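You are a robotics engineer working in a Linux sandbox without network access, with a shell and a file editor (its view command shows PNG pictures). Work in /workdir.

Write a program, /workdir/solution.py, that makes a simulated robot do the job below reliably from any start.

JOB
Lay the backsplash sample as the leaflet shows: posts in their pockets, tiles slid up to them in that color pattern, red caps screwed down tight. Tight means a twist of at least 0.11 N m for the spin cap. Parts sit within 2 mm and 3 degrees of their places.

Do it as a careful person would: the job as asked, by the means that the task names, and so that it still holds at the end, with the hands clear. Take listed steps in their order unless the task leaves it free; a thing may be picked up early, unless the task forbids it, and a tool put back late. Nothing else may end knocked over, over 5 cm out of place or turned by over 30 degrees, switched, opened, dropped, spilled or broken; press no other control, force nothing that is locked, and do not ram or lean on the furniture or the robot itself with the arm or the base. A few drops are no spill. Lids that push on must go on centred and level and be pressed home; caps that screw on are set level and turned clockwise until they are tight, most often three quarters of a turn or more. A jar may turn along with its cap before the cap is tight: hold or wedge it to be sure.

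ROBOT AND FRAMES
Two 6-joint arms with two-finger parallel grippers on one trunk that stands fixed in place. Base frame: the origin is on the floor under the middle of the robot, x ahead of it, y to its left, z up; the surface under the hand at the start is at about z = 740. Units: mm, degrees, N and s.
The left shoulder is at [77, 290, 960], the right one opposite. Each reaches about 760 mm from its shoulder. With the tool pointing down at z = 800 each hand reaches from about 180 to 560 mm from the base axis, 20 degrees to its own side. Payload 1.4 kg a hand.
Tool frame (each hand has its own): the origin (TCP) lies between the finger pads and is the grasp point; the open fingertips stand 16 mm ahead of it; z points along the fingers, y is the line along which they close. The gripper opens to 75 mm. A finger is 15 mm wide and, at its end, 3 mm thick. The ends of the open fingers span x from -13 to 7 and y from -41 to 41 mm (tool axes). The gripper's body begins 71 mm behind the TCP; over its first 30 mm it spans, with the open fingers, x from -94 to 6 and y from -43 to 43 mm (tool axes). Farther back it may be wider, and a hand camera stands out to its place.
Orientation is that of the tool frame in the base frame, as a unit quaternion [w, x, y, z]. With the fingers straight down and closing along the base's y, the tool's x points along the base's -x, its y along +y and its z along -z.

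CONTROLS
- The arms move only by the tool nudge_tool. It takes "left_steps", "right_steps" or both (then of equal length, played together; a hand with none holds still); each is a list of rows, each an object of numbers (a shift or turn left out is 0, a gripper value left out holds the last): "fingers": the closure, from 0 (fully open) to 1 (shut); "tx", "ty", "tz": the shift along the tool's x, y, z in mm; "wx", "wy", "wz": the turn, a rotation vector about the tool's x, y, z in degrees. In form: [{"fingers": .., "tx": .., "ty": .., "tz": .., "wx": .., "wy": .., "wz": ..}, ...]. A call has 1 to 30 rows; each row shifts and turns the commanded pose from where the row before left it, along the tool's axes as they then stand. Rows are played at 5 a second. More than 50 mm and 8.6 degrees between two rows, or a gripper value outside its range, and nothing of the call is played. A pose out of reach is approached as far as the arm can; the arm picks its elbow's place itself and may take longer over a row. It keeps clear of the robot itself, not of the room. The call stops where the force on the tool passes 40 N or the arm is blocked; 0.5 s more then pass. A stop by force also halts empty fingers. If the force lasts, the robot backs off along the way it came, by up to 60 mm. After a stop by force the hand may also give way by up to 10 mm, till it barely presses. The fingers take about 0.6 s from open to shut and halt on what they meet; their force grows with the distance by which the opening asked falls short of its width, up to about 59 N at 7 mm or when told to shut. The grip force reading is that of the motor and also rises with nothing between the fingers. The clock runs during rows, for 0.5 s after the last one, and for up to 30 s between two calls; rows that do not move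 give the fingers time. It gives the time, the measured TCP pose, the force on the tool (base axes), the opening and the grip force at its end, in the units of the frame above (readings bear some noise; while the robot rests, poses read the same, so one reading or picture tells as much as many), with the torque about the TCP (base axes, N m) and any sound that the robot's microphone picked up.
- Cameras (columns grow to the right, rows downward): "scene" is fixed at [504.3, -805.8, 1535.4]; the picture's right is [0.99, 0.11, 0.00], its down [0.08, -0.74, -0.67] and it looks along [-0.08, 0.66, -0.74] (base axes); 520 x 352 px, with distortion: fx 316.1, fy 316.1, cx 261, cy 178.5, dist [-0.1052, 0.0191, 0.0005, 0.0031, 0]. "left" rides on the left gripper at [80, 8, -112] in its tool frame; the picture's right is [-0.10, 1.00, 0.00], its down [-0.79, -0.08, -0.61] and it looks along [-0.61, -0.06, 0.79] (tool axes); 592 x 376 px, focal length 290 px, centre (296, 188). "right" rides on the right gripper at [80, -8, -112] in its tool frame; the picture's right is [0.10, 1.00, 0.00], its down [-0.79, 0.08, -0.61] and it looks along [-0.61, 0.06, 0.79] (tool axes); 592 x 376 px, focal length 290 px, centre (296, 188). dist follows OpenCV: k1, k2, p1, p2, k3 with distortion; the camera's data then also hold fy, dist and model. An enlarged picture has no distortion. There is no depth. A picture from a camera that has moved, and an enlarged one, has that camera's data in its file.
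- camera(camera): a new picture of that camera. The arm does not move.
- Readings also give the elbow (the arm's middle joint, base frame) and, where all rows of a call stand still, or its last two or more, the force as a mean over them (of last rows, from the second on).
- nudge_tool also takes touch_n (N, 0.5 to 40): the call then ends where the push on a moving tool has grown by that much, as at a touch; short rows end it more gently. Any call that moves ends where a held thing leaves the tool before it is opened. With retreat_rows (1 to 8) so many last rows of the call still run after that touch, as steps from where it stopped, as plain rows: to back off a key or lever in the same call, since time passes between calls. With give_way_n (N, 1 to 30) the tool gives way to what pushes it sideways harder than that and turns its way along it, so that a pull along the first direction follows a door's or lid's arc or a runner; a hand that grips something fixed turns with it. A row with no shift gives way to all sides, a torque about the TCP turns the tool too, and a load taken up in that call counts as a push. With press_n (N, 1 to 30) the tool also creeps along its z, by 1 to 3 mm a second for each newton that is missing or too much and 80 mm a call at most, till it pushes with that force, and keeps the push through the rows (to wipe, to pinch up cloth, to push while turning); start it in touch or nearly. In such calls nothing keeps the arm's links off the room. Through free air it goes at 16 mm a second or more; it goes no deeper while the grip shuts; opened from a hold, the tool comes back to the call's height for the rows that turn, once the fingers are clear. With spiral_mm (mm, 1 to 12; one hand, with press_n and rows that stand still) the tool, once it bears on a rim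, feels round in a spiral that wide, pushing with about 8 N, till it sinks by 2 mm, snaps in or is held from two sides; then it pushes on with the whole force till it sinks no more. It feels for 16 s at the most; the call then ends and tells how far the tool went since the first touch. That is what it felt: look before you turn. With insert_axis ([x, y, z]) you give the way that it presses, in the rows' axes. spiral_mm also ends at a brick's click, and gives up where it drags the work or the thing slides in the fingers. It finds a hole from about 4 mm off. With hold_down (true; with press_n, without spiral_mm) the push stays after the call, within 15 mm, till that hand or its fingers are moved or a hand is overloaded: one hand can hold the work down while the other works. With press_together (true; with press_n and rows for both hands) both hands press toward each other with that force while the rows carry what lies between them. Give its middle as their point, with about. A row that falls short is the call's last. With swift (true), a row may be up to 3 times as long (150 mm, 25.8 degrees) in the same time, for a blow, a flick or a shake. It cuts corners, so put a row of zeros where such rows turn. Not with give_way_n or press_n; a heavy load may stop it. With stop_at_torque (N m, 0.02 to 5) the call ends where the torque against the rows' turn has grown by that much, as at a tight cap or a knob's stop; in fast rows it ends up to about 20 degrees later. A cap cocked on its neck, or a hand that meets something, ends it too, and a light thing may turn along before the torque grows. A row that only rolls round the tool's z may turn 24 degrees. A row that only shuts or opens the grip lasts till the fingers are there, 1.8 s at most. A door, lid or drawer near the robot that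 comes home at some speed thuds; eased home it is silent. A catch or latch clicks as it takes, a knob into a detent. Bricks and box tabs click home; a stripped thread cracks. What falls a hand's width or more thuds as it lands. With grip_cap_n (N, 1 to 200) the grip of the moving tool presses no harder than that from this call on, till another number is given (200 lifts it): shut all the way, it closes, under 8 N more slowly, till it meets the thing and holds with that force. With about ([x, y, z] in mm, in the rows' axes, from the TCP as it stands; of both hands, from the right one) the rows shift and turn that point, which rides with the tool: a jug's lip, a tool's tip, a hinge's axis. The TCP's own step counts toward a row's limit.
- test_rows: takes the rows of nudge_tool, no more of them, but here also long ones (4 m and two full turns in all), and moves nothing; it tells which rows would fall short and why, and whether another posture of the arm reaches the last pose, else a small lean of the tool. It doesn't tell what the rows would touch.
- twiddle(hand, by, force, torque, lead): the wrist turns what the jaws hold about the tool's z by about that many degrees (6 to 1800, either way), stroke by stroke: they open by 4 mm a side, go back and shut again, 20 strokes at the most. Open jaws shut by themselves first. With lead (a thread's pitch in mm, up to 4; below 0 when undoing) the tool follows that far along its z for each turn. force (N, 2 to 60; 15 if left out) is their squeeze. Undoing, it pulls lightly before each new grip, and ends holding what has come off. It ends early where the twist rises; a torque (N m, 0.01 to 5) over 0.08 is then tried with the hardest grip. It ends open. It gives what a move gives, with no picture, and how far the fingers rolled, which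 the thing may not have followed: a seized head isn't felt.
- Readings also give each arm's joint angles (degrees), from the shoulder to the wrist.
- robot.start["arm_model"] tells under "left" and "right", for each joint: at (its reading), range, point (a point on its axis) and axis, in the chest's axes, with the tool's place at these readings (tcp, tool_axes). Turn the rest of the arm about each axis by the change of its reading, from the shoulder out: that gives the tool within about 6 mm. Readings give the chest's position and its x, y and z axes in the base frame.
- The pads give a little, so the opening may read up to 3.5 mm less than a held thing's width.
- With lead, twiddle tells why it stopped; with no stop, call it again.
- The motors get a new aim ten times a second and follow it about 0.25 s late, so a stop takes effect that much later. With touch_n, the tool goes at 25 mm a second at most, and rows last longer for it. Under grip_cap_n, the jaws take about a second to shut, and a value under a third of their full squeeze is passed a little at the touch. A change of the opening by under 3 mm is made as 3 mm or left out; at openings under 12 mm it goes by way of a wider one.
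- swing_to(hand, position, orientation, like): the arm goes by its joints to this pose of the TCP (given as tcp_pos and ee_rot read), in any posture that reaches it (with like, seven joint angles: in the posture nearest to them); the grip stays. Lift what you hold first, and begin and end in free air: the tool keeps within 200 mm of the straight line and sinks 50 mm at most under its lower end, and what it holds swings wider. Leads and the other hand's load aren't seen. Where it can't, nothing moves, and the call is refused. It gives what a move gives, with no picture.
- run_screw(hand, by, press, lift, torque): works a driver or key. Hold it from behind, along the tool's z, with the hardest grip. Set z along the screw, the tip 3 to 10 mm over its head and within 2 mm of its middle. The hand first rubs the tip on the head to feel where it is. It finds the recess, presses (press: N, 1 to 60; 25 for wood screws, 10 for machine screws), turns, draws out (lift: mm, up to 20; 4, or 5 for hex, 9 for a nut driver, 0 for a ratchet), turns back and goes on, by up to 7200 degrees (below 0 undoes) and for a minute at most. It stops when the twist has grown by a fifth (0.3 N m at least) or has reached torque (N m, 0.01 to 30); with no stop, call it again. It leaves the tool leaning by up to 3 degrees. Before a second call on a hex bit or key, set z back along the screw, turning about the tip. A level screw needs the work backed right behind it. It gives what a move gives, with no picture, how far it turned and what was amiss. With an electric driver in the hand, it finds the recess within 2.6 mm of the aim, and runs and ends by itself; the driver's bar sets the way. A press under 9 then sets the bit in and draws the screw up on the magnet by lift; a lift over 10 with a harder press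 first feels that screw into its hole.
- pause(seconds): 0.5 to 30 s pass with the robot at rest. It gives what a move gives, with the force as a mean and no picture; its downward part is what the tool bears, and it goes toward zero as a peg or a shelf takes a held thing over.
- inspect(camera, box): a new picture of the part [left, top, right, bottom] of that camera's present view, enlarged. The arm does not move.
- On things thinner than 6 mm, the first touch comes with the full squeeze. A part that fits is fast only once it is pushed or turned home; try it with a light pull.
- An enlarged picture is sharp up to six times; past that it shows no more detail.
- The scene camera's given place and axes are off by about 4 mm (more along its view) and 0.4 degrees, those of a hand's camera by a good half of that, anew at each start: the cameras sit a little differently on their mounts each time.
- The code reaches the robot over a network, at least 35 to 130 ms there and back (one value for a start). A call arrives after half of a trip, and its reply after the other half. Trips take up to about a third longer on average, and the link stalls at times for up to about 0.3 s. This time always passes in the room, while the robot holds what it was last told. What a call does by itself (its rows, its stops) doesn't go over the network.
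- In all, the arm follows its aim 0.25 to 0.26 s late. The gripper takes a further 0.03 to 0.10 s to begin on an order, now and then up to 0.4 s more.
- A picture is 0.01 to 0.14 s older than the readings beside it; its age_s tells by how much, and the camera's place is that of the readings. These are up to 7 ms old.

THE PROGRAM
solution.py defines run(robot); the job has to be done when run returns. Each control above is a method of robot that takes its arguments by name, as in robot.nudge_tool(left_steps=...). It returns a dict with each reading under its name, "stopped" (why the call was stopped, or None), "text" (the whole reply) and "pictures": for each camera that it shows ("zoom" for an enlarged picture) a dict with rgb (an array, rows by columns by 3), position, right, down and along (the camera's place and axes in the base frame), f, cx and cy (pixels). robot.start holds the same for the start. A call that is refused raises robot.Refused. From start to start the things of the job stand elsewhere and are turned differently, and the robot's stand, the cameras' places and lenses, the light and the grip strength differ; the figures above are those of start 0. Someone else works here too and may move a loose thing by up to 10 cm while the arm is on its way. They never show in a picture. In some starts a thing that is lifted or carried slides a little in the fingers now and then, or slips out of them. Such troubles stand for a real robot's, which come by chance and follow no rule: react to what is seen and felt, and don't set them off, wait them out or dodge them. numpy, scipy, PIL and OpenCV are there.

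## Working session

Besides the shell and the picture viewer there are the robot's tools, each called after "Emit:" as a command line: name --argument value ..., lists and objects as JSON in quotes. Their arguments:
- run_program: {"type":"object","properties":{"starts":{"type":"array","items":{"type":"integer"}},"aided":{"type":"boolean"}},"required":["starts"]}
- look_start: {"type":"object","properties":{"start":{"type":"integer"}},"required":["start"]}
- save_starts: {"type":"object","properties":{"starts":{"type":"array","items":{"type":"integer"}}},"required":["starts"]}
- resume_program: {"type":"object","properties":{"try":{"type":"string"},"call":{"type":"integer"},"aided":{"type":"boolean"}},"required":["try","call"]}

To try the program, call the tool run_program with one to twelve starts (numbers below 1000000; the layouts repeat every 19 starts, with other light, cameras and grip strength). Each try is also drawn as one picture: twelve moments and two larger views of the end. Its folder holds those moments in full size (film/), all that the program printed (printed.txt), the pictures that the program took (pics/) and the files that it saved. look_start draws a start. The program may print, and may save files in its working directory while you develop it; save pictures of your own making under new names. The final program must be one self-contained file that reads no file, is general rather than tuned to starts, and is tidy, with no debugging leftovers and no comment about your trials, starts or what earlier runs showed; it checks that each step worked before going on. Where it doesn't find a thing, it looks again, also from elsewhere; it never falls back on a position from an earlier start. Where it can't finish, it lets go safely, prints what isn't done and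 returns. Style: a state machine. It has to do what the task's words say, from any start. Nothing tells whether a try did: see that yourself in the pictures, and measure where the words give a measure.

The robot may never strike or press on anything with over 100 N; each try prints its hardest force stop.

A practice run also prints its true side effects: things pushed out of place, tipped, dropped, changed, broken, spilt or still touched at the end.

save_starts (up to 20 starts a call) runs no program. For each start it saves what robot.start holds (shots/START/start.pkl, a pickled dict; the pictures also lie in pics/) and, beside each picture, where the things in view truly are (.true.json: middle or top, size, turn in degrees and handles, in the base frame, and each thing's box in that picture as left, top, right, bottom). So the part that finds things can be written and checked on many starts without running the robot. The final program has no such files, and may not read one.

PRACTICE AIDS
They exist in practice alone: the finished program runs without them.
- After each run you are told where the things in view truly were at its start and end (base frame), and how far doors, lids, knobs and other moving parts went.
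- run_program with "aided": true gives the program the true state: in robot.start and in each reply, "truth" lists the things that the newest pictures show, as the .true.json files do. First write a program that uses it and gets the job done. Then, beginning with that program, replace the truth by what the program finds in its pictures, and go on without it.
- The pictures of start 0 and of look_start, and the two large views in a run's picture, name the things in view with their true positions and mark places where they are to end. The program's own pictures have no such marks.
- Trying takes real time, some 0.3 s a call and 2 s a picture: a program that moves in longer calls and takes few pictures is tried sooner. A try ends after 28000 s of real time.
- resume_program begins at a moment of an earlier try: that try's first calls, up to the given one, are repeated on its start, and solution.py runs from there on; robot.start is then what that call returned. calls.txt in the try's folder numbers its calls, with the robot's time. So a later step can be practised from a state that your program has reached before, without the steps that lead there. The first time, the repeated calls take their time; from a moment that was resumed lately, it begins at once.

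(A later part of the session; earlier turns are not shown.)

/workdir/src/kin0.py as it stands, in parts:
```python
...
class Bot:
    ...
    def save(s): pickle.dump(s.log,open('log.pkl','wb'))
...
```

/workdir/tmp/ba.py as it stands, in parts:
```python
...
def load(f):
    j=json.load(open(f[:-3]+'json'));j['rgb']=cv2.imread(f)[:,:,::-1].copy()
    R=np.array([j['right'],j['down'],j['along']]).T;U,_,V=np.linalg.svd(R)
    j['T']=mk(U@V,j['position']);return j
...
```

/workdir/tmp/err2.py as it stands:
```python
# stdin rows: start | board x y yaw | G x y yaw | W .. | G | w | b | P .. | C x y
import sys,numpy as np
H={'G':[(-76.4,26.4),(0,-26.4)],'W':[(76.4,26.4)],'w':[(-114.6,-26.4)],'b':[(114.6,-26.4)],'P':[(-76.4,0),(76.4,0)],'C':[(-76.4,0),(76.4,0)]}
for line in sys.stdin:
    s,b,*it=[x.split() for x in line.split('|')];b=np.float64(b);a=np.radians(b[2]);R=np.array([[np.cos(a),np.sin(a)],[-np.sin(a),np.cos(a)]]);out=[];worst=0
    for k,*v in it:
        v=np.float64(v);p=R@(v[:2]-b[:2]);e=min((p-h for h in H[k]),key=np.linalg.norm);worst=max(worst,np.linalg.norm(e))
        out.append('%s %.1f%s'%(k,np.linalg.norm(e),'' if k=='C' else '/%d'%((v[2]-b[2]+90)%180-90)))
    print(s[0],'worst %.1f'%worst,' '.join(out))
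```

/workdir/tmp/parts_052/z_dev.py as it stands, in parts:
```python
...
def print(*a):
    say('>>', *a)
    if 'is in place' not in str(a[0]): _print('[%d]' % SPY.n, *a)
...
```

Emit:
run_program --starts '[225,226,227,228,229,230,231,232,233,234,235,236]'

```text
start 225: the program ran to its end; ended at 923 s after 626 calls; force stops 0; side effects: none; picture: runs/052_start225/film.png
truly, at the start (base frame, mm): tile backer board middle [447.0, -44.0, 749.0], turned -13.0 degrees; green long tile middle [606.0, -472.0, 758.0], turned -81.0 degrees; white long tile middle [594.0, 258.0, 758.0], turned -99.0 degrees; green long tile middle [515.0, 271.0, 758.0], turned -99.0 degrees; white half tile middle [527.0, -485.0, 758.0], turned -81.0 degrees; blue half tile middle [448.0, -498.0, 758.0], turned -81.0 degrees; leveling post middle [302.0, 287.0, 758.0], turned -46.0 degrees; leveling post middle [349.0, -513.0, 764.0], turned 177.0 degrees; spin cap middle [382.0, 301.0, 760.0], turned 174.0 degrees; spin cap middle [290.0, -367.0, 755.0], turned 21.0 degrees; left tile board middle [480.0, 277.0, 747.0], turned -99.0 degrees; right tile board middle [492.0, -491.0, 747.0], turned -81.0 degrees
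truly, at the end (base frame, mm): tile backer board middle [447.0, -44.0, 749.0], turned -13.0 degrees; green long tile middle [441.0, -70.0, 758.0], turned 167.0 degrees; white long tile middle [528.0, -35.0, 758.0], turned 167.0 degrees; green long tile middle [379.0, -1.0, 758.0], turned 167.0 degrees; white half tile middle [329.0, -44.0, 758.0], turned -13.0 degrees; blue half tile middle [553.0, -95.0, 758.0], turned -12.0 degrees; leveling post middle [373.0, -27.0, 768.0], turned -15.0 degrees; spin cap middle [373.0, -27.0, 776.0], turned -130.0 degrees; spin cap middle [522.0, -61.0, 776.0], turned -153.0 degrees; right tile board middle [492.0, -491.0, 747.0], turned -81.0 degrees; left tile board middle [480.0, 277.0, 747.0], turned -99.0 degrees; cold handle middle [544.0, 700.0, 787.0], turned -90.0 degrees
The left post is in place.
The right post is in place.
The rear left green long tile is in place.
The rear right white long tile is in place.
The front right blue half tile is in place.
The front left white half tile is in place.
The front middle green long tile is in place.
The right cap is in place.
The left cap is in place.
The sample is laid and both caps are tight.

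start 226: the program ran to its end; ended at 1060 s after 724 calls; force stops 0; side effects: none; picture: runs/052_start226/film.png
truly, at the start (base frame, mm): tile backer board middle [531.0, -49.0, 749.0], turned -99.0 degrees; green long tile middle [617.0, -400.0, 758.0], turned -99.0 degrees; white long tile middle [610.0, 255.0, 758.0], turned -90.0 degrees; green long tile middle [530.0, 255.0, 758.0], turned -90.0 degrees; white half tile middle [538.0, -387.0, 758.0], turned -99.0 degrees; blue half tile middle [459.0, -374.0, 758.0], turned -99.0 degrees; leveling post middle [456.0, 249.0, 764.0], turned -62.0 degrees; leveling post middle [391.0, -466.0, 761.0], turned -122.0 degrees; spin cap middle [361.0, 353.0, 758.0], turned 77.0 degrees; spin cap middle [431.0, -295.0, 760.0], turned 67.0 degrees; right tile board middle [504.0, -381.0, 747.0], turned -99.0 degrees; left tile board middle [495.0, 255.0, 747.0], turned -90.0 degrees
truly, at the end (base frame, mm): tile backer board middle [531.0, -49.0, 749.0], turned -99.0 degrees; green long tile middle [505.0, -44.0, 758.0], turned 81.0 degrees; white long tile middle [547.0, -128.0, 758.0], turned 81.0 degrees; green long tile middle [569.0, 23.0, 758.0], turned -99.0 degrees; white half tile middle [522.0, 69.0, 758.0], turned 81.0 degrees; blue half tile middle [488.0, -158.0, 758.0], turned 82.0 degrees; leveling post middle [543.0, 27.0, 768.0], turned -101.0 degrees; leveling post middle [520.0, -124.0, 768.0], turned 79.0 degrees; spin cap middle [543.0, 27.0, 776.0], turned 67.0 degrees; spin cap middle [520.0, -124.0, 776.0], turned -98.0 degrees; right tile board middle [503.0, -381.0, 747.0], turned -99.0 degrees; left tile board middle [495.0, 255.0, 747.0], turned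 -90.0 degrees
The right post is in place.
The left post is in place.
The rear left green long tile is in place.
The rear right white long tile is in place.
The front right blue half tile is in place.
The front left white half tile is in place.
The front middle green long tile is in place.
The left cap is in place.
The right cap is in place.
The sample is laid and both caps are tight.

start 227: the program ran to its end; ended at 1001 s after 648 calls; force stops 0; side effects: none; picture: runs/052_start227/film.png
truly, at the start (base frame, mm): tile backer board middle [465.0, -118.0, 749.0], turned 85.0 degrees; green long tile middle [584.0, -487.0, 758.0], turned -95.0 degrees; white long tile middle [611.0, 225.0, 758.0], turned -91.0 degrees; green long tile middle [531.0, 226.0, 758.0], turned -91.0 degrees; white half tile middle [505.0, -480.0, 758.0], turned -95.0 degrees; blue half tile middle [425.0, -473.0, 758.0], turned -95.0 degrees; leveling post middle [332.0, 117.0, 758.0], turned 116.0 degrees; leveling post middle [379.0, -543.0, 764.0], turned 113.0 degrees; spin cap middle [439.0, 207.0, 760.0], turned 160.0 degrees; spin cap middle [439.0, -383.0, 760.0], turned -82.0 degrees; right tile board middle [470.0, -477.0, 747.0], turned -95.0 degrees; left tile board middle [496.0, 226.0, 747.0], turned -91.0 degrees; cold handle middle [594.0, 700.0, 787.0], turned -90.0 degrees
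truly, at the end (base frame, mm): tile backer board middle [466.0, -119.0, 749.0], turned 86.0 degrees; green long tile middle [492.0, -121.0, 758.0], turned 86.0 degrees; white long tile middle [444.0, -40.0, 758.0], turned -94.0 degrees; green long tile middle [433.0, -194.0, 758.0], turned -94.0 degrees; white half tile middle [483.0, -235.0, 758.0], turned 86.0 degrees; blue half tile middle [501.0, -7.0, 758.0], turned 86.0 degrees; leveling post middle [471.0, -43.0, 768.0], turned -95.0 degrees; spin cap middle [471.0, -43.0, 776.0], turned 57.0 degrees; spin cap middle [460.0, -195.0, 776.0], turned -52.0 degrees; right tile board middle [470.0, -477.0, 747.0], turned -95.0 degrees; left tile board middle [496.0, 226.0, 747.0], turned -91.0 degrees; cold handle middle [594.0, 700.0, 787.0], turned -90.0 degrees
The left post is in place.
The right post is in place.
The rear left green long tile is in place.
The rear right white long tile is in place.
The front right blue half tile is in place.
The front left white half tile is in place.
The front middle green long tile is in place.
No cap is where it was seen.
The left cap is in place.
The right cap is in place.
The sample is laid and both caps are tight.

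start 228: the program ran to its end; ended at 818 s after 539 calls; force stops 0; side effects: none; picture: runs/052_start228/film.png
truly, at the start (base frame, mm): tile backer board middle [382.0, -108.0, 749.0], turned -65.0 degrees; green long tile middle [537.0, -436.0, 758.0], turned -94.0 degrees; white long tile middle [542.0, 253.0, 758.0], turned -80.0 degrees; green long tile middle [463.0, 239.0, 758.0], turned -80.0 degrees; white half tile middle [457.0, -431.0, 758.0], turned -94.0 degrees; blue half tile middle [377.0, -426.0, 758.0], turned -94.0 degrees; leveling post middle [307.0, 166.0, 764.0], turned 167.0 degrees; leveling post middle [393.0, -529.0, 761.0], turned 178.0 degrees; spin cap middle [366.0, 299.0, 760.0], turned 40.0 degrees; spin cap middle [281.0, -377.0, 760.0], turned 156.0 degrees; left tile board middle [429.0, 233.0, 747.0], turned -80.0 degrees; right tile board middle [422.0, -429.0, 747.0], turned -94.0 degrees
truly, at the end (base frame, mm): tile backer board middle [382.0, -107.0, 749.0], turned -65.0 degrees; green long tile middle [358.0, -119.0, 758.0], turned 115.0 degrees; white long tile middle [439.0, -166.0, 758.0], turned -65.0 degrees; green long tile middle [374.0, -27.0, 758.0], turned -65.0 degrees; white half tile middle [310.0, -15.0, 758.0], turned 115.0 degrees; blue half tile middle [406.0, -223.0, 758.0], turned -64.0 degrees; leveling post middle [349.0, -38.0, 768.0], turned 114.0 degrees; spin cap middle [349.0, -38.0, 776.0], turned -46.0 degrees; spin cap middle [415.0, -177.0, 776.0], turned 75.0 degrees; right tile board middle [422.0, -429.0, 747.0], turned -94.0 degrees; left tile board middle [429.0, 233.0, 747.0], turned -80.0 degrees; cold handle middle [494.0, 700.0, 787.0],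 turned -90.0 degrees; knurled bonnet nut middle [500.0, 783.0, 766.0], turned -90.0 degrees; bearing ring middle [590.0, 700.0, 760.0], turned -90.0 degrees
The left post is in place.
The right post is in place.
The rear left green long tile is in place.
The rear right white long tile is in place.
The front right blue half tile is in place.
The front left white half tile is in place.
The front middle green long tile is in place.
The right cap is in place.
The left cap is in place.
The sample is laid and both caps are tight.

start 229: the program ran to its end; ended at 878 s after 585 calls; force stops 0; side effects: none; picture: runs/052_start229/film.png
truly, at the start (base frame, mm): tile backer board middle [384.0, -97.0, 749.0], turned -98.0 degrees; green long tile middle [533.0, -512.0, 758.0], turned -79.0 degrees; white long tile middle [510.0, 205.0, 758.0], turned -90.0 degrees; green long tile middle [430.0, 205.0, 758.0], turned -90.0 degrees; white half tile middle [455.0, -528.0, 758.0], turned -79.0 degrees; blue half tile middle [376.0, -544.0, 758.0], turned -79.0 degrees; leveling post middle [307.0, 226.0, 764.0], turned -152.0 degrees; leveling post middle [354.0, -457.0, 763.0], turned -149.0 degrees; spin cap middle [238.0, 227.0, 759.0], turned -111.0 degrees; spin cap middle [416.0, -453.0, 760.0], turned -112.0 degrees; right tile board middle [420.0, -535.0, 747.0], turned -79.0 degrees; cold handle middle [494.0, 700.0, 787.0], turned -90.0 degrees; left tile board middle [395.0, 205.0, 747.0], turned -90.0 degrees
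truly, at the end (base frame, mm): tile backer board middle [384.0, -97.0, 749.0], turned -98.0 degrees; green long tile middle [357.0, -93.0, 758.0], turned 82.0 degrees; white long tile middle [400.0, -176.0, 758.0], turned -98.0 degrees; green long tile middle [421.0, -25.0, 758.0], turned -98.0 degrees; white half tile middle [373.0, 20.0, 758.0], turned 82.0 degrees; blue half tile middle [342.0, -206.0, 758.0], turned 83.0 degrees; leveling post middle [394.0, -21.0, 768.0], turned 80.0 degrees; leveling post middle [373.0, -173.0, 768.0], turned -100.0 degrees; spin cap middle [394.0, -21.0, 776.0], turned -124.0 degrees; spin cap middle [373.0, -173.0, 776.0], turned -87.0 degrees; right tile board middle [420.0, -535.0, 747.0], turned -79.0 degrees; left tile board middle [395.0, 205.0, 747.0], turned -90.0 degrees; cold handle middle [494.0, 700.0, 787.0], turned -90.0 degrees
The left post is in place.
The right post is in place.
The rear left green long tile is in place.
The rear right white long tile is in place.
The front right blue half tile is in place.
The front left white half tile is in place.
The front middle green long tile is in place.
The left cap is in place.
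The right cap is in place.
The sample is laid and both caps are tight.

start 230: the program ran to its end; ended at 928 s after 624 calls; force stops 0; side effects: none; picture: runs/052_start230/film.png
truly, at the start (base frame, mm): tile backer board middle [453.0, -5.0, 749.0], turned 103.0 degrees; green long tile middle [603.0, -351.0, 758.0], turned -97.0 degrees; white long tile middle [614.0, 301.0, 758.0], turned -93.0 degrees; green long tile middle [534.0, 305.0, 758.0], turned -93.0 degrees; white half tile middle [523.0, -341.0, 758.0], turned -97.0 degrees; blue half tile middle [444.0, -331.0, 758.0], turned -97.0 degrees; leveling post middle [408.0, 380.0, 764.0], turned 75.0 degrees; leveling post middle [501.0, -435.0, 762.0], turned -123.0 degrees; spin cap middle [337.0, 265.0, 758.0], turned -20.0 degrees; spin cap middle [377.0, -282.0, 760.0], turned -97.0 degrees; left tile board middle [499.0, 307.0, 747.0], turned -93.0 degrees; right tile board middle [489.0, -337.0, 747.0], turned -97.0 degrees
truly, at the end (base frame, mm): tile backer board middle [453.0, -5.0, 749.0], turned 103.0 degrees; green long tile middle [479.0, 1.0, 758.0], turned -77.0 degrees; white long tile middle [410.0, 64.0, 758.0], turned -77.0 degrees; green long tile middle [444.0, -85.0, 758.0], turned 103.0 degrees; white half tile middle [504.0, -111.0, 758.0], turned 102.0 degrees; blue half tile middle [454.0, 112.0, 758.0], turned -77.0 degrees; leveling post middle [437.0, 70.0, 768.0], turned -79.0 degrees; leveling post middle [470.0, -80.0, 768.0], turned -80.0 degrees; spin cap middle [437.0, 70.0, 776.0], turned 144.0 degrees; spin cap middle [470.0, -80.0, 776.0], turned 67.0 degrees; right tile board middle [489.0, -337.0, 747.0], turned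 -97.0 degrees; left tile board middle [500.0, 307.0, 747.0], turned -93.0 degrees
The right post is in place.
The left post is in place.
The rear left green long tile is in place.
The rear right white long tile is in place.
The front right blue half tile is in place.
The front left white half tile is in place.
The front middle green long tile is in place.
The right cap is in place.
The left cap is in place.
The sample is laid and both caps are tight.

start 231: the program ran to its end; ended at 230 s after 144 calls; force stops 0; side effects: none; picture: runs/052_start231/film.png
truly, at the start (base frame, mm): tile backer board middle [317.0, -152.0, 749.0], turned 99.0 degrees; green long tile middle [499.0, -499.0, 758.0], turned -96.0 degrees; white long tile middle [457.0, 179.0, 758.0], turned -99.0 degrees; green long tile middle [378.0, 192.0, 758.0], turned -99.0 degrees; white half tile middle [419.0, -490.0, 758.0], turned -96.0 degrees; blue half tile middle [339.0, -482.0, 758.0], turned -96.0 degrees; leveling post middle [407.0, -393.0, 762.0], turned -155.0 degrees; spin cap middle [303.0, 233.0, 760.0], turned 152.0 degrees; spin cap middle [418.0, -582.0, 759.0], turned 149.0 degrees; right tile board middle [384.0, -487.0, 747.0], turned -96.0 degrees; left tile board middle [344.0, 197.0, 747.0], turned -99.0 degrees
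truly, at the end (base frame, mm): tile backer board middle [317.0, -152.0, 749.0], turned 99.0 degrees; green long tile middle [499.0, -499.0, 758.0], turned -96.0 degrees; white long tile middle [457.0, 179.0, 758.0], turned -99.0 degrees; green long tile middle [378.0, 192.0, 758.0], turned -99.0 degrees; white half tile middle [419.0, -490.0, 758.0], turned -96.0 degrees; blue half tile middle [339.0, -482.0, 758.0], turned -96.0 degrees; leveling post middle [173.0, 215.0, 758.0], turned -19.0 degrees; leveling post middle [305.0, -78.0, 768.0], turned -81.0 degrees; spin cap middle [303.0, 233.0, 760.0], turned 152.0 degrees; spin cap middle [418.0, -582.0, 759.0], turned 149.0 degrees; right tile board middle [384.0, -487.0, 747.0], turned -96.0 degrees; cold handle middle [444.0, 650.0, 787.0], turned -90.0 degrees; left tile board middle [344.0, 197.0, 747.0], turned -99.0 degrees; knurled bonnet nut middle [450.0, 733.0, 766.0], turned -90.0 degrees; bearing ring middle [540.0, 650.0, 760.0], turned -90.0 degrees; diverter board middle [550.0, 685.0, 748.0], turned -90.0 degrees
Setback in GRASP: the post is not where it was seen.
Setback in PUT: the left arm was stopped: stopped in row 6 (left hand): the held thing left the tool; the commanded pose is now the measured one.
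The post has left the hand.
The right post is in place.
Setback in PLAN: there is no way to bring a post to its place.
Setback in PLAN: there is no way to bring a post to its place.
Setback in PLAN: there is no way to bring a post to its place.
Setback in PLAN: there is no way to bring a post to its place.
Setback in PLAN: there is no way to bring a post to its place.
Setback in PLAN: there is no way to bring a post to its place.
Not done: left post, rear left green long tile, rear right white long tile, front left white half tile, front middle green long tile, front right blue half tile, left cap, right cap.

start 232: the program ran to its end; ended at 1052 s after 729 calls; force stops 0; side effects: none; picture: runs/052_start232/film.png
truly, at the start (base frame, mm): tile backer board middle [534.0, -80.0, 749.0], turned -80.0 degrees; green long tile middle [610.0, -395.0, 758.0], turned -90.0 degrees; white long tile middle [610.0, 242.0, 758.0], turned -99.0 degrees; green long tile middle [531.0, 255.0, 758.0], turned -99.0 degrees; white half tile middle [530.0, -395.0, 758.0], turned -90.0 degrees; blue half tile middle [450.0, -395.0, 758.0], turned -90.0 degrees; leveling post middle [402.0, 180.0, 762.0], turned 149.0 degrees; leveling post middle [501.0, -491.0, 762.0], turned 49.0 degrees; spin cap middle [334.0, 198.0, 759.0], turned -14.0 degrees; spin cap middle [333.0, -479.0, 758.0], turned 137.0 degrees; left tile board middle [496.0, 261.0, 747.0], turned -99.0 degrees; right tile board middle [495.0, -395.0, 747.0], turned -90.0 degrees
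truly, at the end (base frame, mm): tile backer board middle [534.0, -80.0, 749.0], turned -80.0 degrees; green long tile middle [508.0, -84.0, 758.0], turned 100.0 degrees; white long tile middle [574.0, -150.0, 758.0], turned 99.0 degrees; green long tile middle [547.0, 0.0, 758.0], turned 100.0 degrees; white half tile middle [489.0, 29.0, 758.0], turned 100.0 degrees; blue half tile middle [528.0, -197.0, 758.0], turned 100.0 degrees; leveling post middle [522.0, -5.0, 768.0], turned 99.0 degrees; spin cap middle [522.0, -5.0, 776.0], turned 8.0 degrees; spin cap middle [547.0, -155.0, 776.0], turned 119.0 degrees; right tile board middle [495.0, -395.0, 747.0], turned -90.0 degrees; left tile board middle [496.0, 261.0, 747.0], turned -99.0 degrees
The left post is in place.
The right post is in place.
The rear left green long tile is in place.
The rear right white long tile is in place.
The front right blue half tile is in place.
The front left white half tile is in place.
The front middle green long tile is in place.
The right cap is in place.
The left cap is in place.
The sample is laid and both caps are tight.

start 233: the program ran to its end; ended at 887 s after 559 calls; force stops 0; side effects: none; picture: runs/052_start233/film.png
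truly, at the start (base frame, mm): tile backer board middle [402.0, -184.0, 749.0], turned 89.0 degrees; green long tile middle [507.0, -482.0, 758.0], turned -88.0 degrees; white long tile middle [489.0, 165.0, 758.0], turned -89.0 degrees; green long tile middle [409.0, 163.0, 758.0], turned -89.0 degrees; white half tile middle [427.0, -485.0, 758.0], turned -88.0 degrees; blue half tile middle [347.0, -488.0, 758.0], turned -88.0 degrees; leveling post middle [293.0, 198.0, 764.0], turned -110.0 degrees; leveling post middle [276.0, -530.0, 764.0], turned -88.0 degrees; spin cap middle [337.0, 121.0, 760.0], turned 116.0 degrees; spin cap middle [420.0, -558.0, 760.0], turned -94.0 degrees; left tile board middle [374.0, 163.0, 747.0], turned -89.0 degrees; right tile board middle [392.0, -486.0, 747.0], turned -88.0 degrees
truly, at the end (base frame, mm): tile backer board middle [402.0, -184.0, 749.0], turned 89.0 degrees; green long tile middle [428.0, -184.0, 758.0], turned 90.0 degrees; white long tile middle [376.0, -107.0, 758.0], turned -91.0 degrees; green long tile middle [374.0, -260.0, 758.0], turned -91.0 degrees; white half tile middle [426.0, -299.0, 758.0], turned 89.0 degrees; blue half tile middle [430.0, -69.0, 758.0], turned 88.0 degrees; leveling post middle [403.0, -107.0, 768.0], turned -93.0 degrees; spin cap middle [400.0, -261.0, 776.0], turned -123.0 degrees; spin cap middle [403.0, -107.0, 776.0], turned 85.0 degrees; right tile board middle [392.0, -486.0, 747.0], turned -88.0 degrees; cold handle middle [494.0, 650.0, 787.0], turned -90.0 degrees; left tile board middle [374.0, 163.0, 747.0], turned -89.0 degrees; bearing ring middle [590.0, 650.0, 760.0], turned -90.0 degrees; diverter board middle [600.0, 685.0, 748.0], turned -90.0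 degrees
The right post is in place.
The left post is in place.
The rear left green long tile is in place.
The rear right white long tile is in place.
The front right blue half tile is in place.
The front left white half tile is in place.
The front middle green long tile is in place.
The left cap is in place.
The right cap is in place.
The sample is laid and both caps are tight.

start 234: the program ran to its end; ended at 790 s after 527 calls; force stops 0; side effects: none; picture: runs/052_start234/film.png
truly, at the start (base frame, mm): tile backer board middle [377.0, -16.0, 749.0], turned -106.0 degrees; green long tile middle [515.0, -352.0, 758.0], turned -94.0 degrees; white long tile middle [529.0, 348.0, 758.0], turned -85.0 degrees; green long tile middle [449.0, 340.0, 758.0], turned -85.0 degrees; white half tile middle [436.0, -346.0, 758.0], turned -94.0 degrees; blue half tile middle [356.0, -340.0, 758.0], turned -94.0 degrees; leveling post middle [351.0, 361.0, 764.0], turned 141.0 degrees; leveling post middle [443.0, -424.0, 764.0], turned 76.0 degrees; spin cap middle [376.0, 261.0, 760.0], turned 67.0 degrees; spin cap middle [456.0, -267.0, 760.0], turned 111.0 degrees; right tile board middle [401.0, -344.0, 747.0], turned -94.0 degrees; left tile board middle [414.0, 337.0, 747.0], turned -85.0 degrees
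truly, at the end (base frame, mm): tile backer board middle [377.0, -16.0, 749.0], turned -106.0 degrees; green long tile middle [352.0, -9.0, 758.0], turned 75.0 degrees; white long tile middle [382.0, -97.0, 758.0], turned -106.0 degrees; green long tile middle [424.0, 50.0, 758.0], turned -105.0 degrees; white half tile middle [383.0, 101.0, 758.0], turned -106.0 degrees; blue half tile middle [321.0, -119.0, 758.0], turned -105.0 degrees; leveling post middle [398.0, 58.0, 768.0], turned 73.0 degrees; leveling post middle [356.0, -90.0, 768.0], turned -107.0 degrees; spin cap middle [398.0, 58.0, 776.0], turned -120.0 degrees; spin cap middle [356.0, -90.0, 776.0], turned 19.0 degrees; right tile board middle [401.0, -344.0, 747.0], turned -94.0 degrees; left tile board middle [414.0, 337.0, 747.0], turned -85.0 degrees; cold handle middle [494.0, 800.0, 787.0], turned -90.0 degrees
The left post is in place.
The right post is in place.
The rear left green long tile is in place.
The rear right white long tile is in place.
The front right blue half tile is in place.
The front left white half tile is in place.
The front middle green long tile is in place.
The left cap is in place.
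The right cap is in place.
The sample is laid and both caps are tight.

start 235: the program ran to its end; ended at 991 s after 658 calls; force stops 0; side effects: none; picture: runs/052_start235/film.png
truly, at the start (base frame, mm): tile backer board middle [500.0, -162.0, 749.0], turned -101.0 degrees; green long tile middle [573.0, -498.0, 758.0], turned -89.0 degrees; white long tile middle [555.0, 151.0, 758.0], turned -97.0 degrees; green long tile middle [475.0, 161.0, 758.0], turned -97.0 degrees; white half tile middle [493.0, -499.0, 758.0], turned -89.0 degrees; blue half tile middle [413.0, -500.0, 758.0], turned -89.0 degrees; leveling post middle [329.0, 251.0, 764.0], turned -177.0 degrees; leveling post middle [283.0, -566.0, 758.0], turned 83.0 degrees; spin cap middle [414.0, 215.0, 760.0], turned 6.0 degrees; spin cap middle [324.0, -418.0, 760.0], turned 39.0 degrees; right tile board middle [458.0, -499.0, 747.0], turned -89.0 degrees; cold handle middle [544.0, 650.0, 787.0], turned -90.0 degrees; left tile board middle [441.0, 166.0, 747.0], turned -97.0 degrees
truly, at the end (base frame, mm): tile backer board middle [501.0, -162.0, 749.0], turned -101.0 degrees; green long tile middle [474.0, -157.0, 758.0], turned -101.0 degrees; white long tile middle [512.0, -243.0, 758.0], turned -101.0 degrees; green long tile middle [542.0, -92.0, 758.0], turned -102.0 degrees; white half tile middle [497.0, -44.0, 758.0], turned 79.0 degrees; blue half tile middle [452.0, -269.0, 758.0], turned 79.0 degrees; leveling post middle [485.0, -238.0, 768.0], turned -102.0 degrees; leveling post middle [515.0, -88.0, 768.0], turned -102.0 degrees; spin cap middle [485.0, -238.0, 776.0], turned -21.0 degrees; spin cap middle [515.0, -88.0, 776.0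], turned 170.0 degrees; right tile board middle [458.0, -499.0, 747.0], turned -89.0 degrees; cold handle middle [544.0, 650.0, 787.0], turned -90.0 degrees; left tile board middle [441.0, 166.0, 747.0], turned -97.0 degrees; knurled bonnet nut middle [550.0, 733.0, 766.0], turned -90.0 degrees
The left post is in place.
The right post is in place.
The rear left green long tile is in place.
The rear right white long tile is in place.
The front right blue half tile is in place.
The front left white half tile is in place.
The front middle green long tile is in place.
The left cap is in place.
The right cap is in place.
The sample is laid and both caps are tight.

start 236: the program ran to its end; ended at 939 s after 637 calls; force stops 0; side effects: none; picture: runs/052_start236/film.png
truly, at the start (base frame, mm): tile backer board middle [470.0, -111.0, 749.0], turned 103.0 degrees; green long tile middle [647.0, -446.0, 758.0], turned -88.0 degrees; white long tile middle [606.0, 233.0, 758.0], turned -87.0 degrees; green long tile middle [526.0, 228.0, 758.0], turned -87.0 degrees; white half tile middle [567.0, -449.0, 758.0], turned -88.0 degrees; blue half tile middle [487.0, -453.0, 758.0], turned -88.0 degrees; leveling post middle [436.0, 213.0, 764.0], turned 175.0 degrees; leveling post middle [377.0, -524.0, 762.0], turned 24.0 degrees; spin cap middle [346.0, 198.0, 760.0], turned -176.0 degrees; spin cap middle [371.0, -377.0, 759.0], turned -110.0 degrees; left tile board middle [491.0, 226.0, 747.0], turned -87.0 degrees; right tile board middle [532.0, -451.0, 747.0], turned -88.0 degrees
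truly, at the end (base frame, mm): tile backer board middle [470.0, -111.0, 749.0], turned 103.0 degrees; green long tile middle [496.0, -105.0, 758.0], turned 103.0 degrees; white long tile middle [428.0, -42.0, 758.0], turned -77.0 degrees; green long tile middle [461.0, -192.0, 758.0], turned -78.0 degrees; white half tile middle [521.0, -217.0, 758.0], turned -78.0 degrees; blue half tile middle [471.0, 7.0, 758.0], turned -77.0 degrees; leveling post middle [454.0, -36.0, 768.0], turned -79.0 degrees; leveling post middle [487.0, -185.0, 768.0], turned 100.0 degrees; spin cap middle [454.0, -36.0, 776.0], turned -166.0 degrees; spin cap middle [487.0, -185.0, 776.0], turned 40.0 degrees; right tile board middle [532.0, -451.0, 747.0], turned -88.0 degrees; left tile board middle [491.0, 226.0, 747.0], turned -87.0 degrees; cold handle middle [594.0, 700.0, 787.0], turned -90.0 degrees
The left post is in place.
The right post is in place.
The rear left green long tile is in place.
The rear right white long tile is in place.
The front right blue half tile is in place.
The front left white half tile is in place.
The front middle green long tile is in place.
The right cap is in place.
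The left cap is in place.
The sample is laid and both caps are tight.
```

```bash
cd /workdir; python3 tmp/err2.py <<'EOF'
225|447 -44 -13|G 441 -70 167|W 528 -35 167|G 379 -1 167|w 329 -44 -13|b 553 -95 -12|P 373 -27 -15|C 373 -27|C 522 -61
226|531 -49 -99|G 505 -44 81|W 547 -128 81|G 569 23 -99|w 522 69 81|b 488 -158 82|P 543 27 -101|P 520 -124 79
227|466 -119 86|G 492 -121 86|W 444 -40 -94|G 433 -194 -94|w 483 -235 86|b 501 -7 86|P 471 -43 -95|C 460 -195
228|382 -107 -65|G 358 -119 115|W 439 -166 -65|G 374 -27 -65|w 310 -15 115|b 406 -223 -64|P 349 -38 114|C 415 -177
229|384 -97 -98|G 357 -93 82|W 400 -176 -98|G 421 -25 -98|w 373 20 82|b 342 -206 83|P 394 -21 80|P 373 -173 -100
230|453 -5 103|G 479 1 -77|W 410 64 -77|G 444 -85 103|w 504 -111 102|b 454 112 -77|P 437 70 -79|P 470 -80 -80
232|534 -80 -80|G 508 -84 100|W 574 -150 99|G 547 0 100|w 489 29 100|b 528 -197 100|P 522 -5 99|C 547 -155
233|402 -184 89|G 428 -184 90|W 376 -107 -91|G 374 -260 -91|w 426 -299 89|b 430 -69 88|P 403 -107 -93|C 400 -261
234|377 -16 -106|G 352 -9 75|W 382 -97 -106|G 424 50 -105|w 383 101 -106|b 321 -119 -105|P 398 58 73|P 356 -90 -107
235|501 -162 -101|G 474 -157 -101|W 512 -243 -101|G 542 -92 -102|w 497 -44 79|b 452 -269 79|P 485 -238 -102|P 515 -88 -102
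236|470 -111 103|G 496 -105 103|W 428 -42 -77|G 461 -192 -78|w 521 -217 -78|b 471 7 -77|P 454 -36 -79|P 487 -185 100
EOF
cat runs/052_start231/printed.txt; cut -c1-170 runs/052_start231/calls.txt | sed -n 15,75p; ls runs/052_start231 runs/052_start231/film
```

```text
225 worst 0.8 G 0.3/0 W 0.8/0 G 0.5/0 w 0.4/0 b 0.6/1 P 0.5/-2 C 0.5 C 0.6
226 worst 2.0 G 0.9/0 W 2.0/0 G 0.7/0 w 1.1/0 b 1.0/1 P 0.5/-2 P 1.1/-2
227 worst 1.5 G 0.4/0 W 1.4/0 G 1.5/0 w 1.4/0 b 0.8/0 P 0.4/-1 C 0.7
228 worst 1.2 G 0.8/0 W 1.2/0 G 0.5/0 w 0.8/0 b 1.1/1 P 0.8/-1 C 1.0
229 worst 0.9 G 0.9/0 W 0.6/0 G 0.2/0 w 0.8/0 b 0.8/1 P 0.7/-2 P 0.5/-2
230 worst 1.3 G 0.3/0 W 0.5/0 G 0.6/0 w 0.6/-1 b 1.2/0 P 1.3/-2 P 0.6/-3
232 worst 1.3 G 0.6/0 W 1.0/-1 G 0.3/0 w 1.2/0 b 0.5/0 P 1.3/-1 C 0.4
233 worst 1.0 G 0.6/1 W 0.9/0 G 0.3/0 w 0.4/0 b 1.0/-1 P 0.7/-2 C 0.9
234 worst 1.0 G 0.5/1 W 0.7/0 G 0.6/1 w 0.5/0 b 1.0/1 P 0.6/-1 P 0.6/-1
235 worst 1.7 G 1.1/0 W 1.0/0 G 0.5/-1 w 0.5/0 b 1.3/0 P 1.7/-1 P 1.2/-1
236 worst 1.3 G 0.3/0 W 1.0/0 G 0.8/-1 w 0.6/-1 b 1.1/0 P 1.3/-2 P 0.5/-3
Setback in GRASP: the post is not where it was seen.
Setback in PUT: the left arm was stopped: stopped in row 6 (left hand): the held thing left the tool; the commanded pose is now the measured one.
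The post has left the hand.
The right post is in place.
Setback in PLAN: there is no way to bring a post to its place.
Setback in PLAN: there is no way to bring a post to its place.
Setback in PLAN: there is no way to bring a post to its place.
Setback in PLAN: there is no way to bring a post to its place.
Setback in PLAN: there is no way to bring a post to its place.
Setback in PLAN: there is no way to bring a post to its place.
Not done: left post, rear left green long tile, rear right white long tile, front left white half tile, front middle green long tile, front right blue half tile, left cap, right cap.
15 20.8 s nudge_tool
16 21.6 s swing_to
17 21.7 s camera
18 24.9 s nudge_tool
19 25.7 s swing_to
20 25.8 s camera
21 34.9 s nudge_tool
22 35.8 s swing_to
23 39.0 s nudge_tool
24 40.0 s swing_to
25 40.1 s camera
26 41.7 s nudge_tool
27 42.7 s nudge_tool
28 42.8 s inspect
29 44.1 s nudge_tool
30 45.2 s nudge_tool
31 46.4 s nudge_tool
32 47.9 s nudge_tool
33 53.3 s nudge_tool
34 54.1 s swing_to
35 54.2 s camera
36 55.8 s nudge_tool
37 56.8 s nudge_tool
38 57.0 s inspect
39 58.2 s nudge_tool
40 59.7 s nudge_tool
41 60.7 s nudge_tool
42 61.8 s nudge_tool
43 62.8 s nudge_tool
44 65.5 s nudge_tool
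45 67.7 s nudge_tool
46 68.9 s nudge_tool
47 71.6 s nudge_tool
48 72.4 s swing_to
49 72.5 s camera
50 75.3 s nudge_tool
51 76.1 s swing_to
52 76.2 s camera
53 80.5 s nudge_tool
54 81.3 s swing_to
55 81.5 s camera
56 89.5 s nudge_tool
57 90.3 s swing_to
58 93.2 s nudge_tool
59 94.0 s swing_to
60 94.1 s camera
61 96.0 s nudge_tool
62 96.2 s inspect
63 97.7 s nudge_tool
64 97.8 s inspect
65 99.0 s nudge_tool
66 100.0 s nudge_tool
67 101.4 s nudge_tool
68 102.4 s nudge_tool
69 103.5 s nudge_tool
70 104.5 s nudge_tool
71 105.5 s nudge_tool
72 106.6 s nudge_tool
73 109.0 s nudge_tool
74 113.7 s nudge_tool
75 114.6 s swing_to
runs/052_start231:
calls.txt
film
film.png
pics
printed.txt
solution.py

runs/052_start231/film:
00_0s.png
01_21s.png
02_35s.png
03_53s.png
04_72s.png
05_90s.png
06_109s.png
07_124s.png
08_149s.png
09_175s.png
10_199s.png
11_230s.png
```

View /workdir/runs/052_start231/film.png

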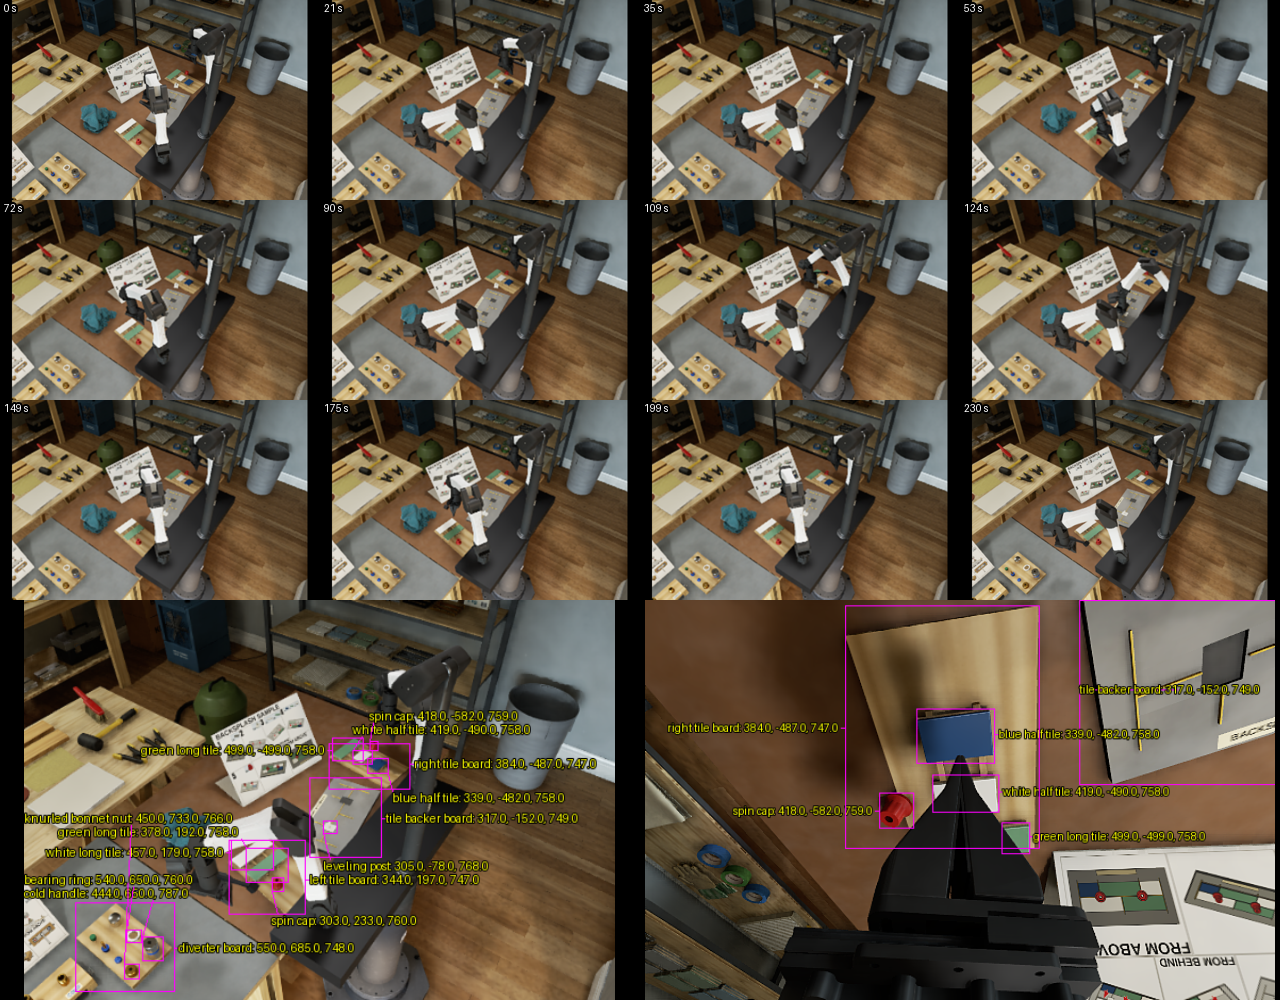

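```bash
cd /workdir; ls runs/052_start231/pics | grep png | head -40; ls -d runs/*_start3 runs/*_start22 runs/*start174 runs/*start193 runs/*start212 2>/dev/null; ls shots | head -30; grep -n "STAND_" parts/*.py | head; sed -n '/def room_from_stand/,/^$/p' parts/a_geom.py
```

```text
000_left.png
000_right.png
000_scene.png
003_left.png
007_left.png
010_left.png
016_right.png
020_right.png
023_right.png
031_left.png
034_zoom.png
043_left.png
046_zoom.png
060_left.png
063_left.png
067_left.png
073_right.png
076_zoom.png
078_zoom.png
092_zoom.png
093_right.png
097_zoom.png
098_right.png
106_right.png
107_zoom.png
116_left.png
120_left.png
123_left.png
128_left.png
132_left.png
135_left.png
140_left.png
143_left.png
147_left.png
151_left.png
155_left.png
158_left.png
163_left.png
166_left.png
169_left.png
runs/009_start3
runs/016_start3
runs/022_start22
runs/033_start174
runs/037_start3
runs/038_start3
runs/039_start212
0
1
10
11
12
13
14
15
16
17
18
2
3
4
5
6
7
8
9
parts/a_geom.py:128:STAND_EDGE = (145., 0., 853.)
parts/a_geom.py:171:    x, _, z = np.maximum(apply(T, GRIPPER_BALLS[:, :3]) - STAND_EDGE, 0).T
parts/b_shapes.py:13:STAND_FRONT, STAND_TOP = 163., 855.
parts/b_shapes.py:14:STAND_SOLIDS = [block(100, 30, STAND_TOP - 5, STAND_TOP) + (STAND_FRONT - 50, y, 0) for y in range(-420, 421, 30)]
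parts/c_vision.py:53:                          + [apply(from_base, s) for s in (*solids, *STAND_SOLIDS)], margin)
parts/e_plan.py:223:    return x + (thing.pose[0, 3] - 30 - x) * (z - STAND_TOP) / (z - thing.pose[2, 3]) < STAND_FRONT
parts/f_job.py:23:    STAND_UP = auto()
parts/f_job.py:387:            return State.STAND_UP if thing.toppled else State.PLAN
def room_from_stand(T):
    """How far the gripper at T is from the zone that the robot keeps free round its own stand."""
    x, _, z = np.maximum(apply(T, GRIPPER_BALLS[:, :3]) - STAND_EDGE, 0).T
    return (np.hypot(x, z) - GRIPPER_BALLS[:, 3]).min()
```

```bash
cd /workdir; python3 - <<'EOF'
from PIL import Image, ImageDraw
fs=['007_left','031_left','034_zoom','043_left','046_zoom','060_left','063_left','123_left','135_left']
W,H=592,376
im=Image.new('RGB',(W*3,H*3))
for i,f in enumerate(fs):
    p=Image.open('runs/052_start231/pics/%s.png'%f).convert('RGB').resize((W,H)); ImageDraw.Draw(p).text((5,5),f,fill=(255,255,0))
    im.paste(p,(i%3*W,i//3*H))
im.save('tmp/m231.png')
EOF
python3 - <<'EOF'
import json,glob
for f in glob.glob('/workdir/shots/3/**/*.true.json',recursive=True):
    d=json.load(open(f)); d=d if isinstance(d,list) else d.get('things',d)
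    print(f,[ (t.get('name'),t.get('middle')) for t in d if 'post' in str(t.get('name'))])
EOF
grep -n "route" runs/038_start3/log.txt | head -5; sed -n 120,178p parts/a_geom.py
```

```text
/workdir/shots/3/pics/000_scene.true.json [('leveling post', None)]
/workdir/shots/3/pics/000_right.true.json [('leveling post', None)]
/workdir/shots/3/pics/000_left.true.json [('leveling post', None)]
3:[20 26s] route right cap from [297.6 237.7 738.8] cost 0.00 left grip [-1.5  0.  29. ] pitch 0 
13:[46 72s] route left cap from [274.  165.6 753.2] cost 0.00 draw 0
19:[65 100s] route left cap from [ 252.2 -290.5  754. ] cost 0.00 right grip [-1.5  0.  29. ] pitch 0 
29:[95 159s] route left cap from [294.9   6.2 770.5] cost 0.00 draw 0
35:[116 194s] route left cap from [ 410.2 -266.7  754. ] cost 0.00 right grip [-1.5  0.  29. ] pitch 0 


# ---------------------------------------------------------------- kinematics

SIDE = {'left': 1, 'right': -1}
UPPER_ARM, FOREARM, WRIST_DROP, HAND = 264., (245., 0., 60.), 74., (44., 0., 166.3)
JOINT_LOW = np.array([-148., -88., 24., -88., -88., -118.])
JOINT_HIGH = np.array([148., 118., 175., 88., 88., 118.])
STAND_EDGE = (145., 0., 853.)
GRIPPER_BALLS = np.array([(x, side * y, z, radius) for side in (-1, 1) for x, y, z, radius in
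                          ((-83, 53, -64, 29), (-20, 26, -56, 57), (-4, 27, -8, 39), (82, 0, -129, 34))], float)


def arm_root(hand):
    return np.array([60., 300. * SIDE[hand], 960.])


def forward(hand, q):
    R = rot(z=q[0])
    p = arm_root(hand) + R @ (20., 0., 0.)
    R = R @ rot(y=q[1])
    p = p + R @ (0., 0., UPPER_ARM)
    R = R @ rot(y=q[2] - 90)
    p = p + R @ FOREARM
    R = R @ rot(y=q[3] - 90)
    p = p + R @ (0., 0., -WRIST_DROP)
    R = R @ rot(x=q[4]) @ rot(z=q[5]) @ DOWN
    return frame(R, p + R @ HAND)


def inverse(hand, T):
    """The joint angles for a pose of the tool, or None where it is out of reach."""
    wrist = T[:3, 3] - T[:3, :3] @ HAND - arm_root(hand)
    swing = np.degrees(np.arctan2(wrist[1], wrist[0]))
    back = rot(z=-swing)
    M = back @ T[:3, :3] @ DOWN
    pitch, side, roll = np.degrees([np.arctan2(M[0, 2], M[2, 2]), np.arcsin(np.clip(-M[1, 2], -1, 1)),
                                    np.arctan2(M[1, 0], M[1, 1])])
    x, _, z = back @ wrist + rot(y=pitch) @ (0., 0., WRIST_DROP) - (20., 0., 0.)
    forearm = np.hypot(FOREARM[0], FOREARM[2])
    cosine = (x * x + z * z - UPPER_ARM ** 2 - forearm ** 2) / (2 * UPPER_ARM * forearm)
    if abs(cosine) > 1:
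        return None
    bend = np.arccos(cosine)
    lift = np.degrees(np.arctan2(x, z) - np.arctan2(forearm * np.sin(bend), UPPER_ARM + forearm * np.cos(bend)))
    elbow = np.degrees(bend + np.arctan2(FOREARM[2], FOREARM[0]))
    return np.array([swing, lift, elbow, pitch + 180 - lift - elbow, side, roll])


def room_from_stand(T):
    """How far the gripper at T is from the zone that the robot keeps free round its own stand."""
    x, _, z = np.maximum(apply(T, GRIPPER_BALLS[:, :3]) - STAND_EDGE, 0).T
    return (np.hypot(x, z) - GRIPPER_BALLS[:, 3]).min()


def tool_pose(p, yaw=0., pitch=0., side=0.):
    """Fingers down at p; a pitch below 0 points them away from the camera's side."""
    return frame(rot(z=yaw) @ DOWN @ rot(y=pitch) @ rot(x=side), p)
```

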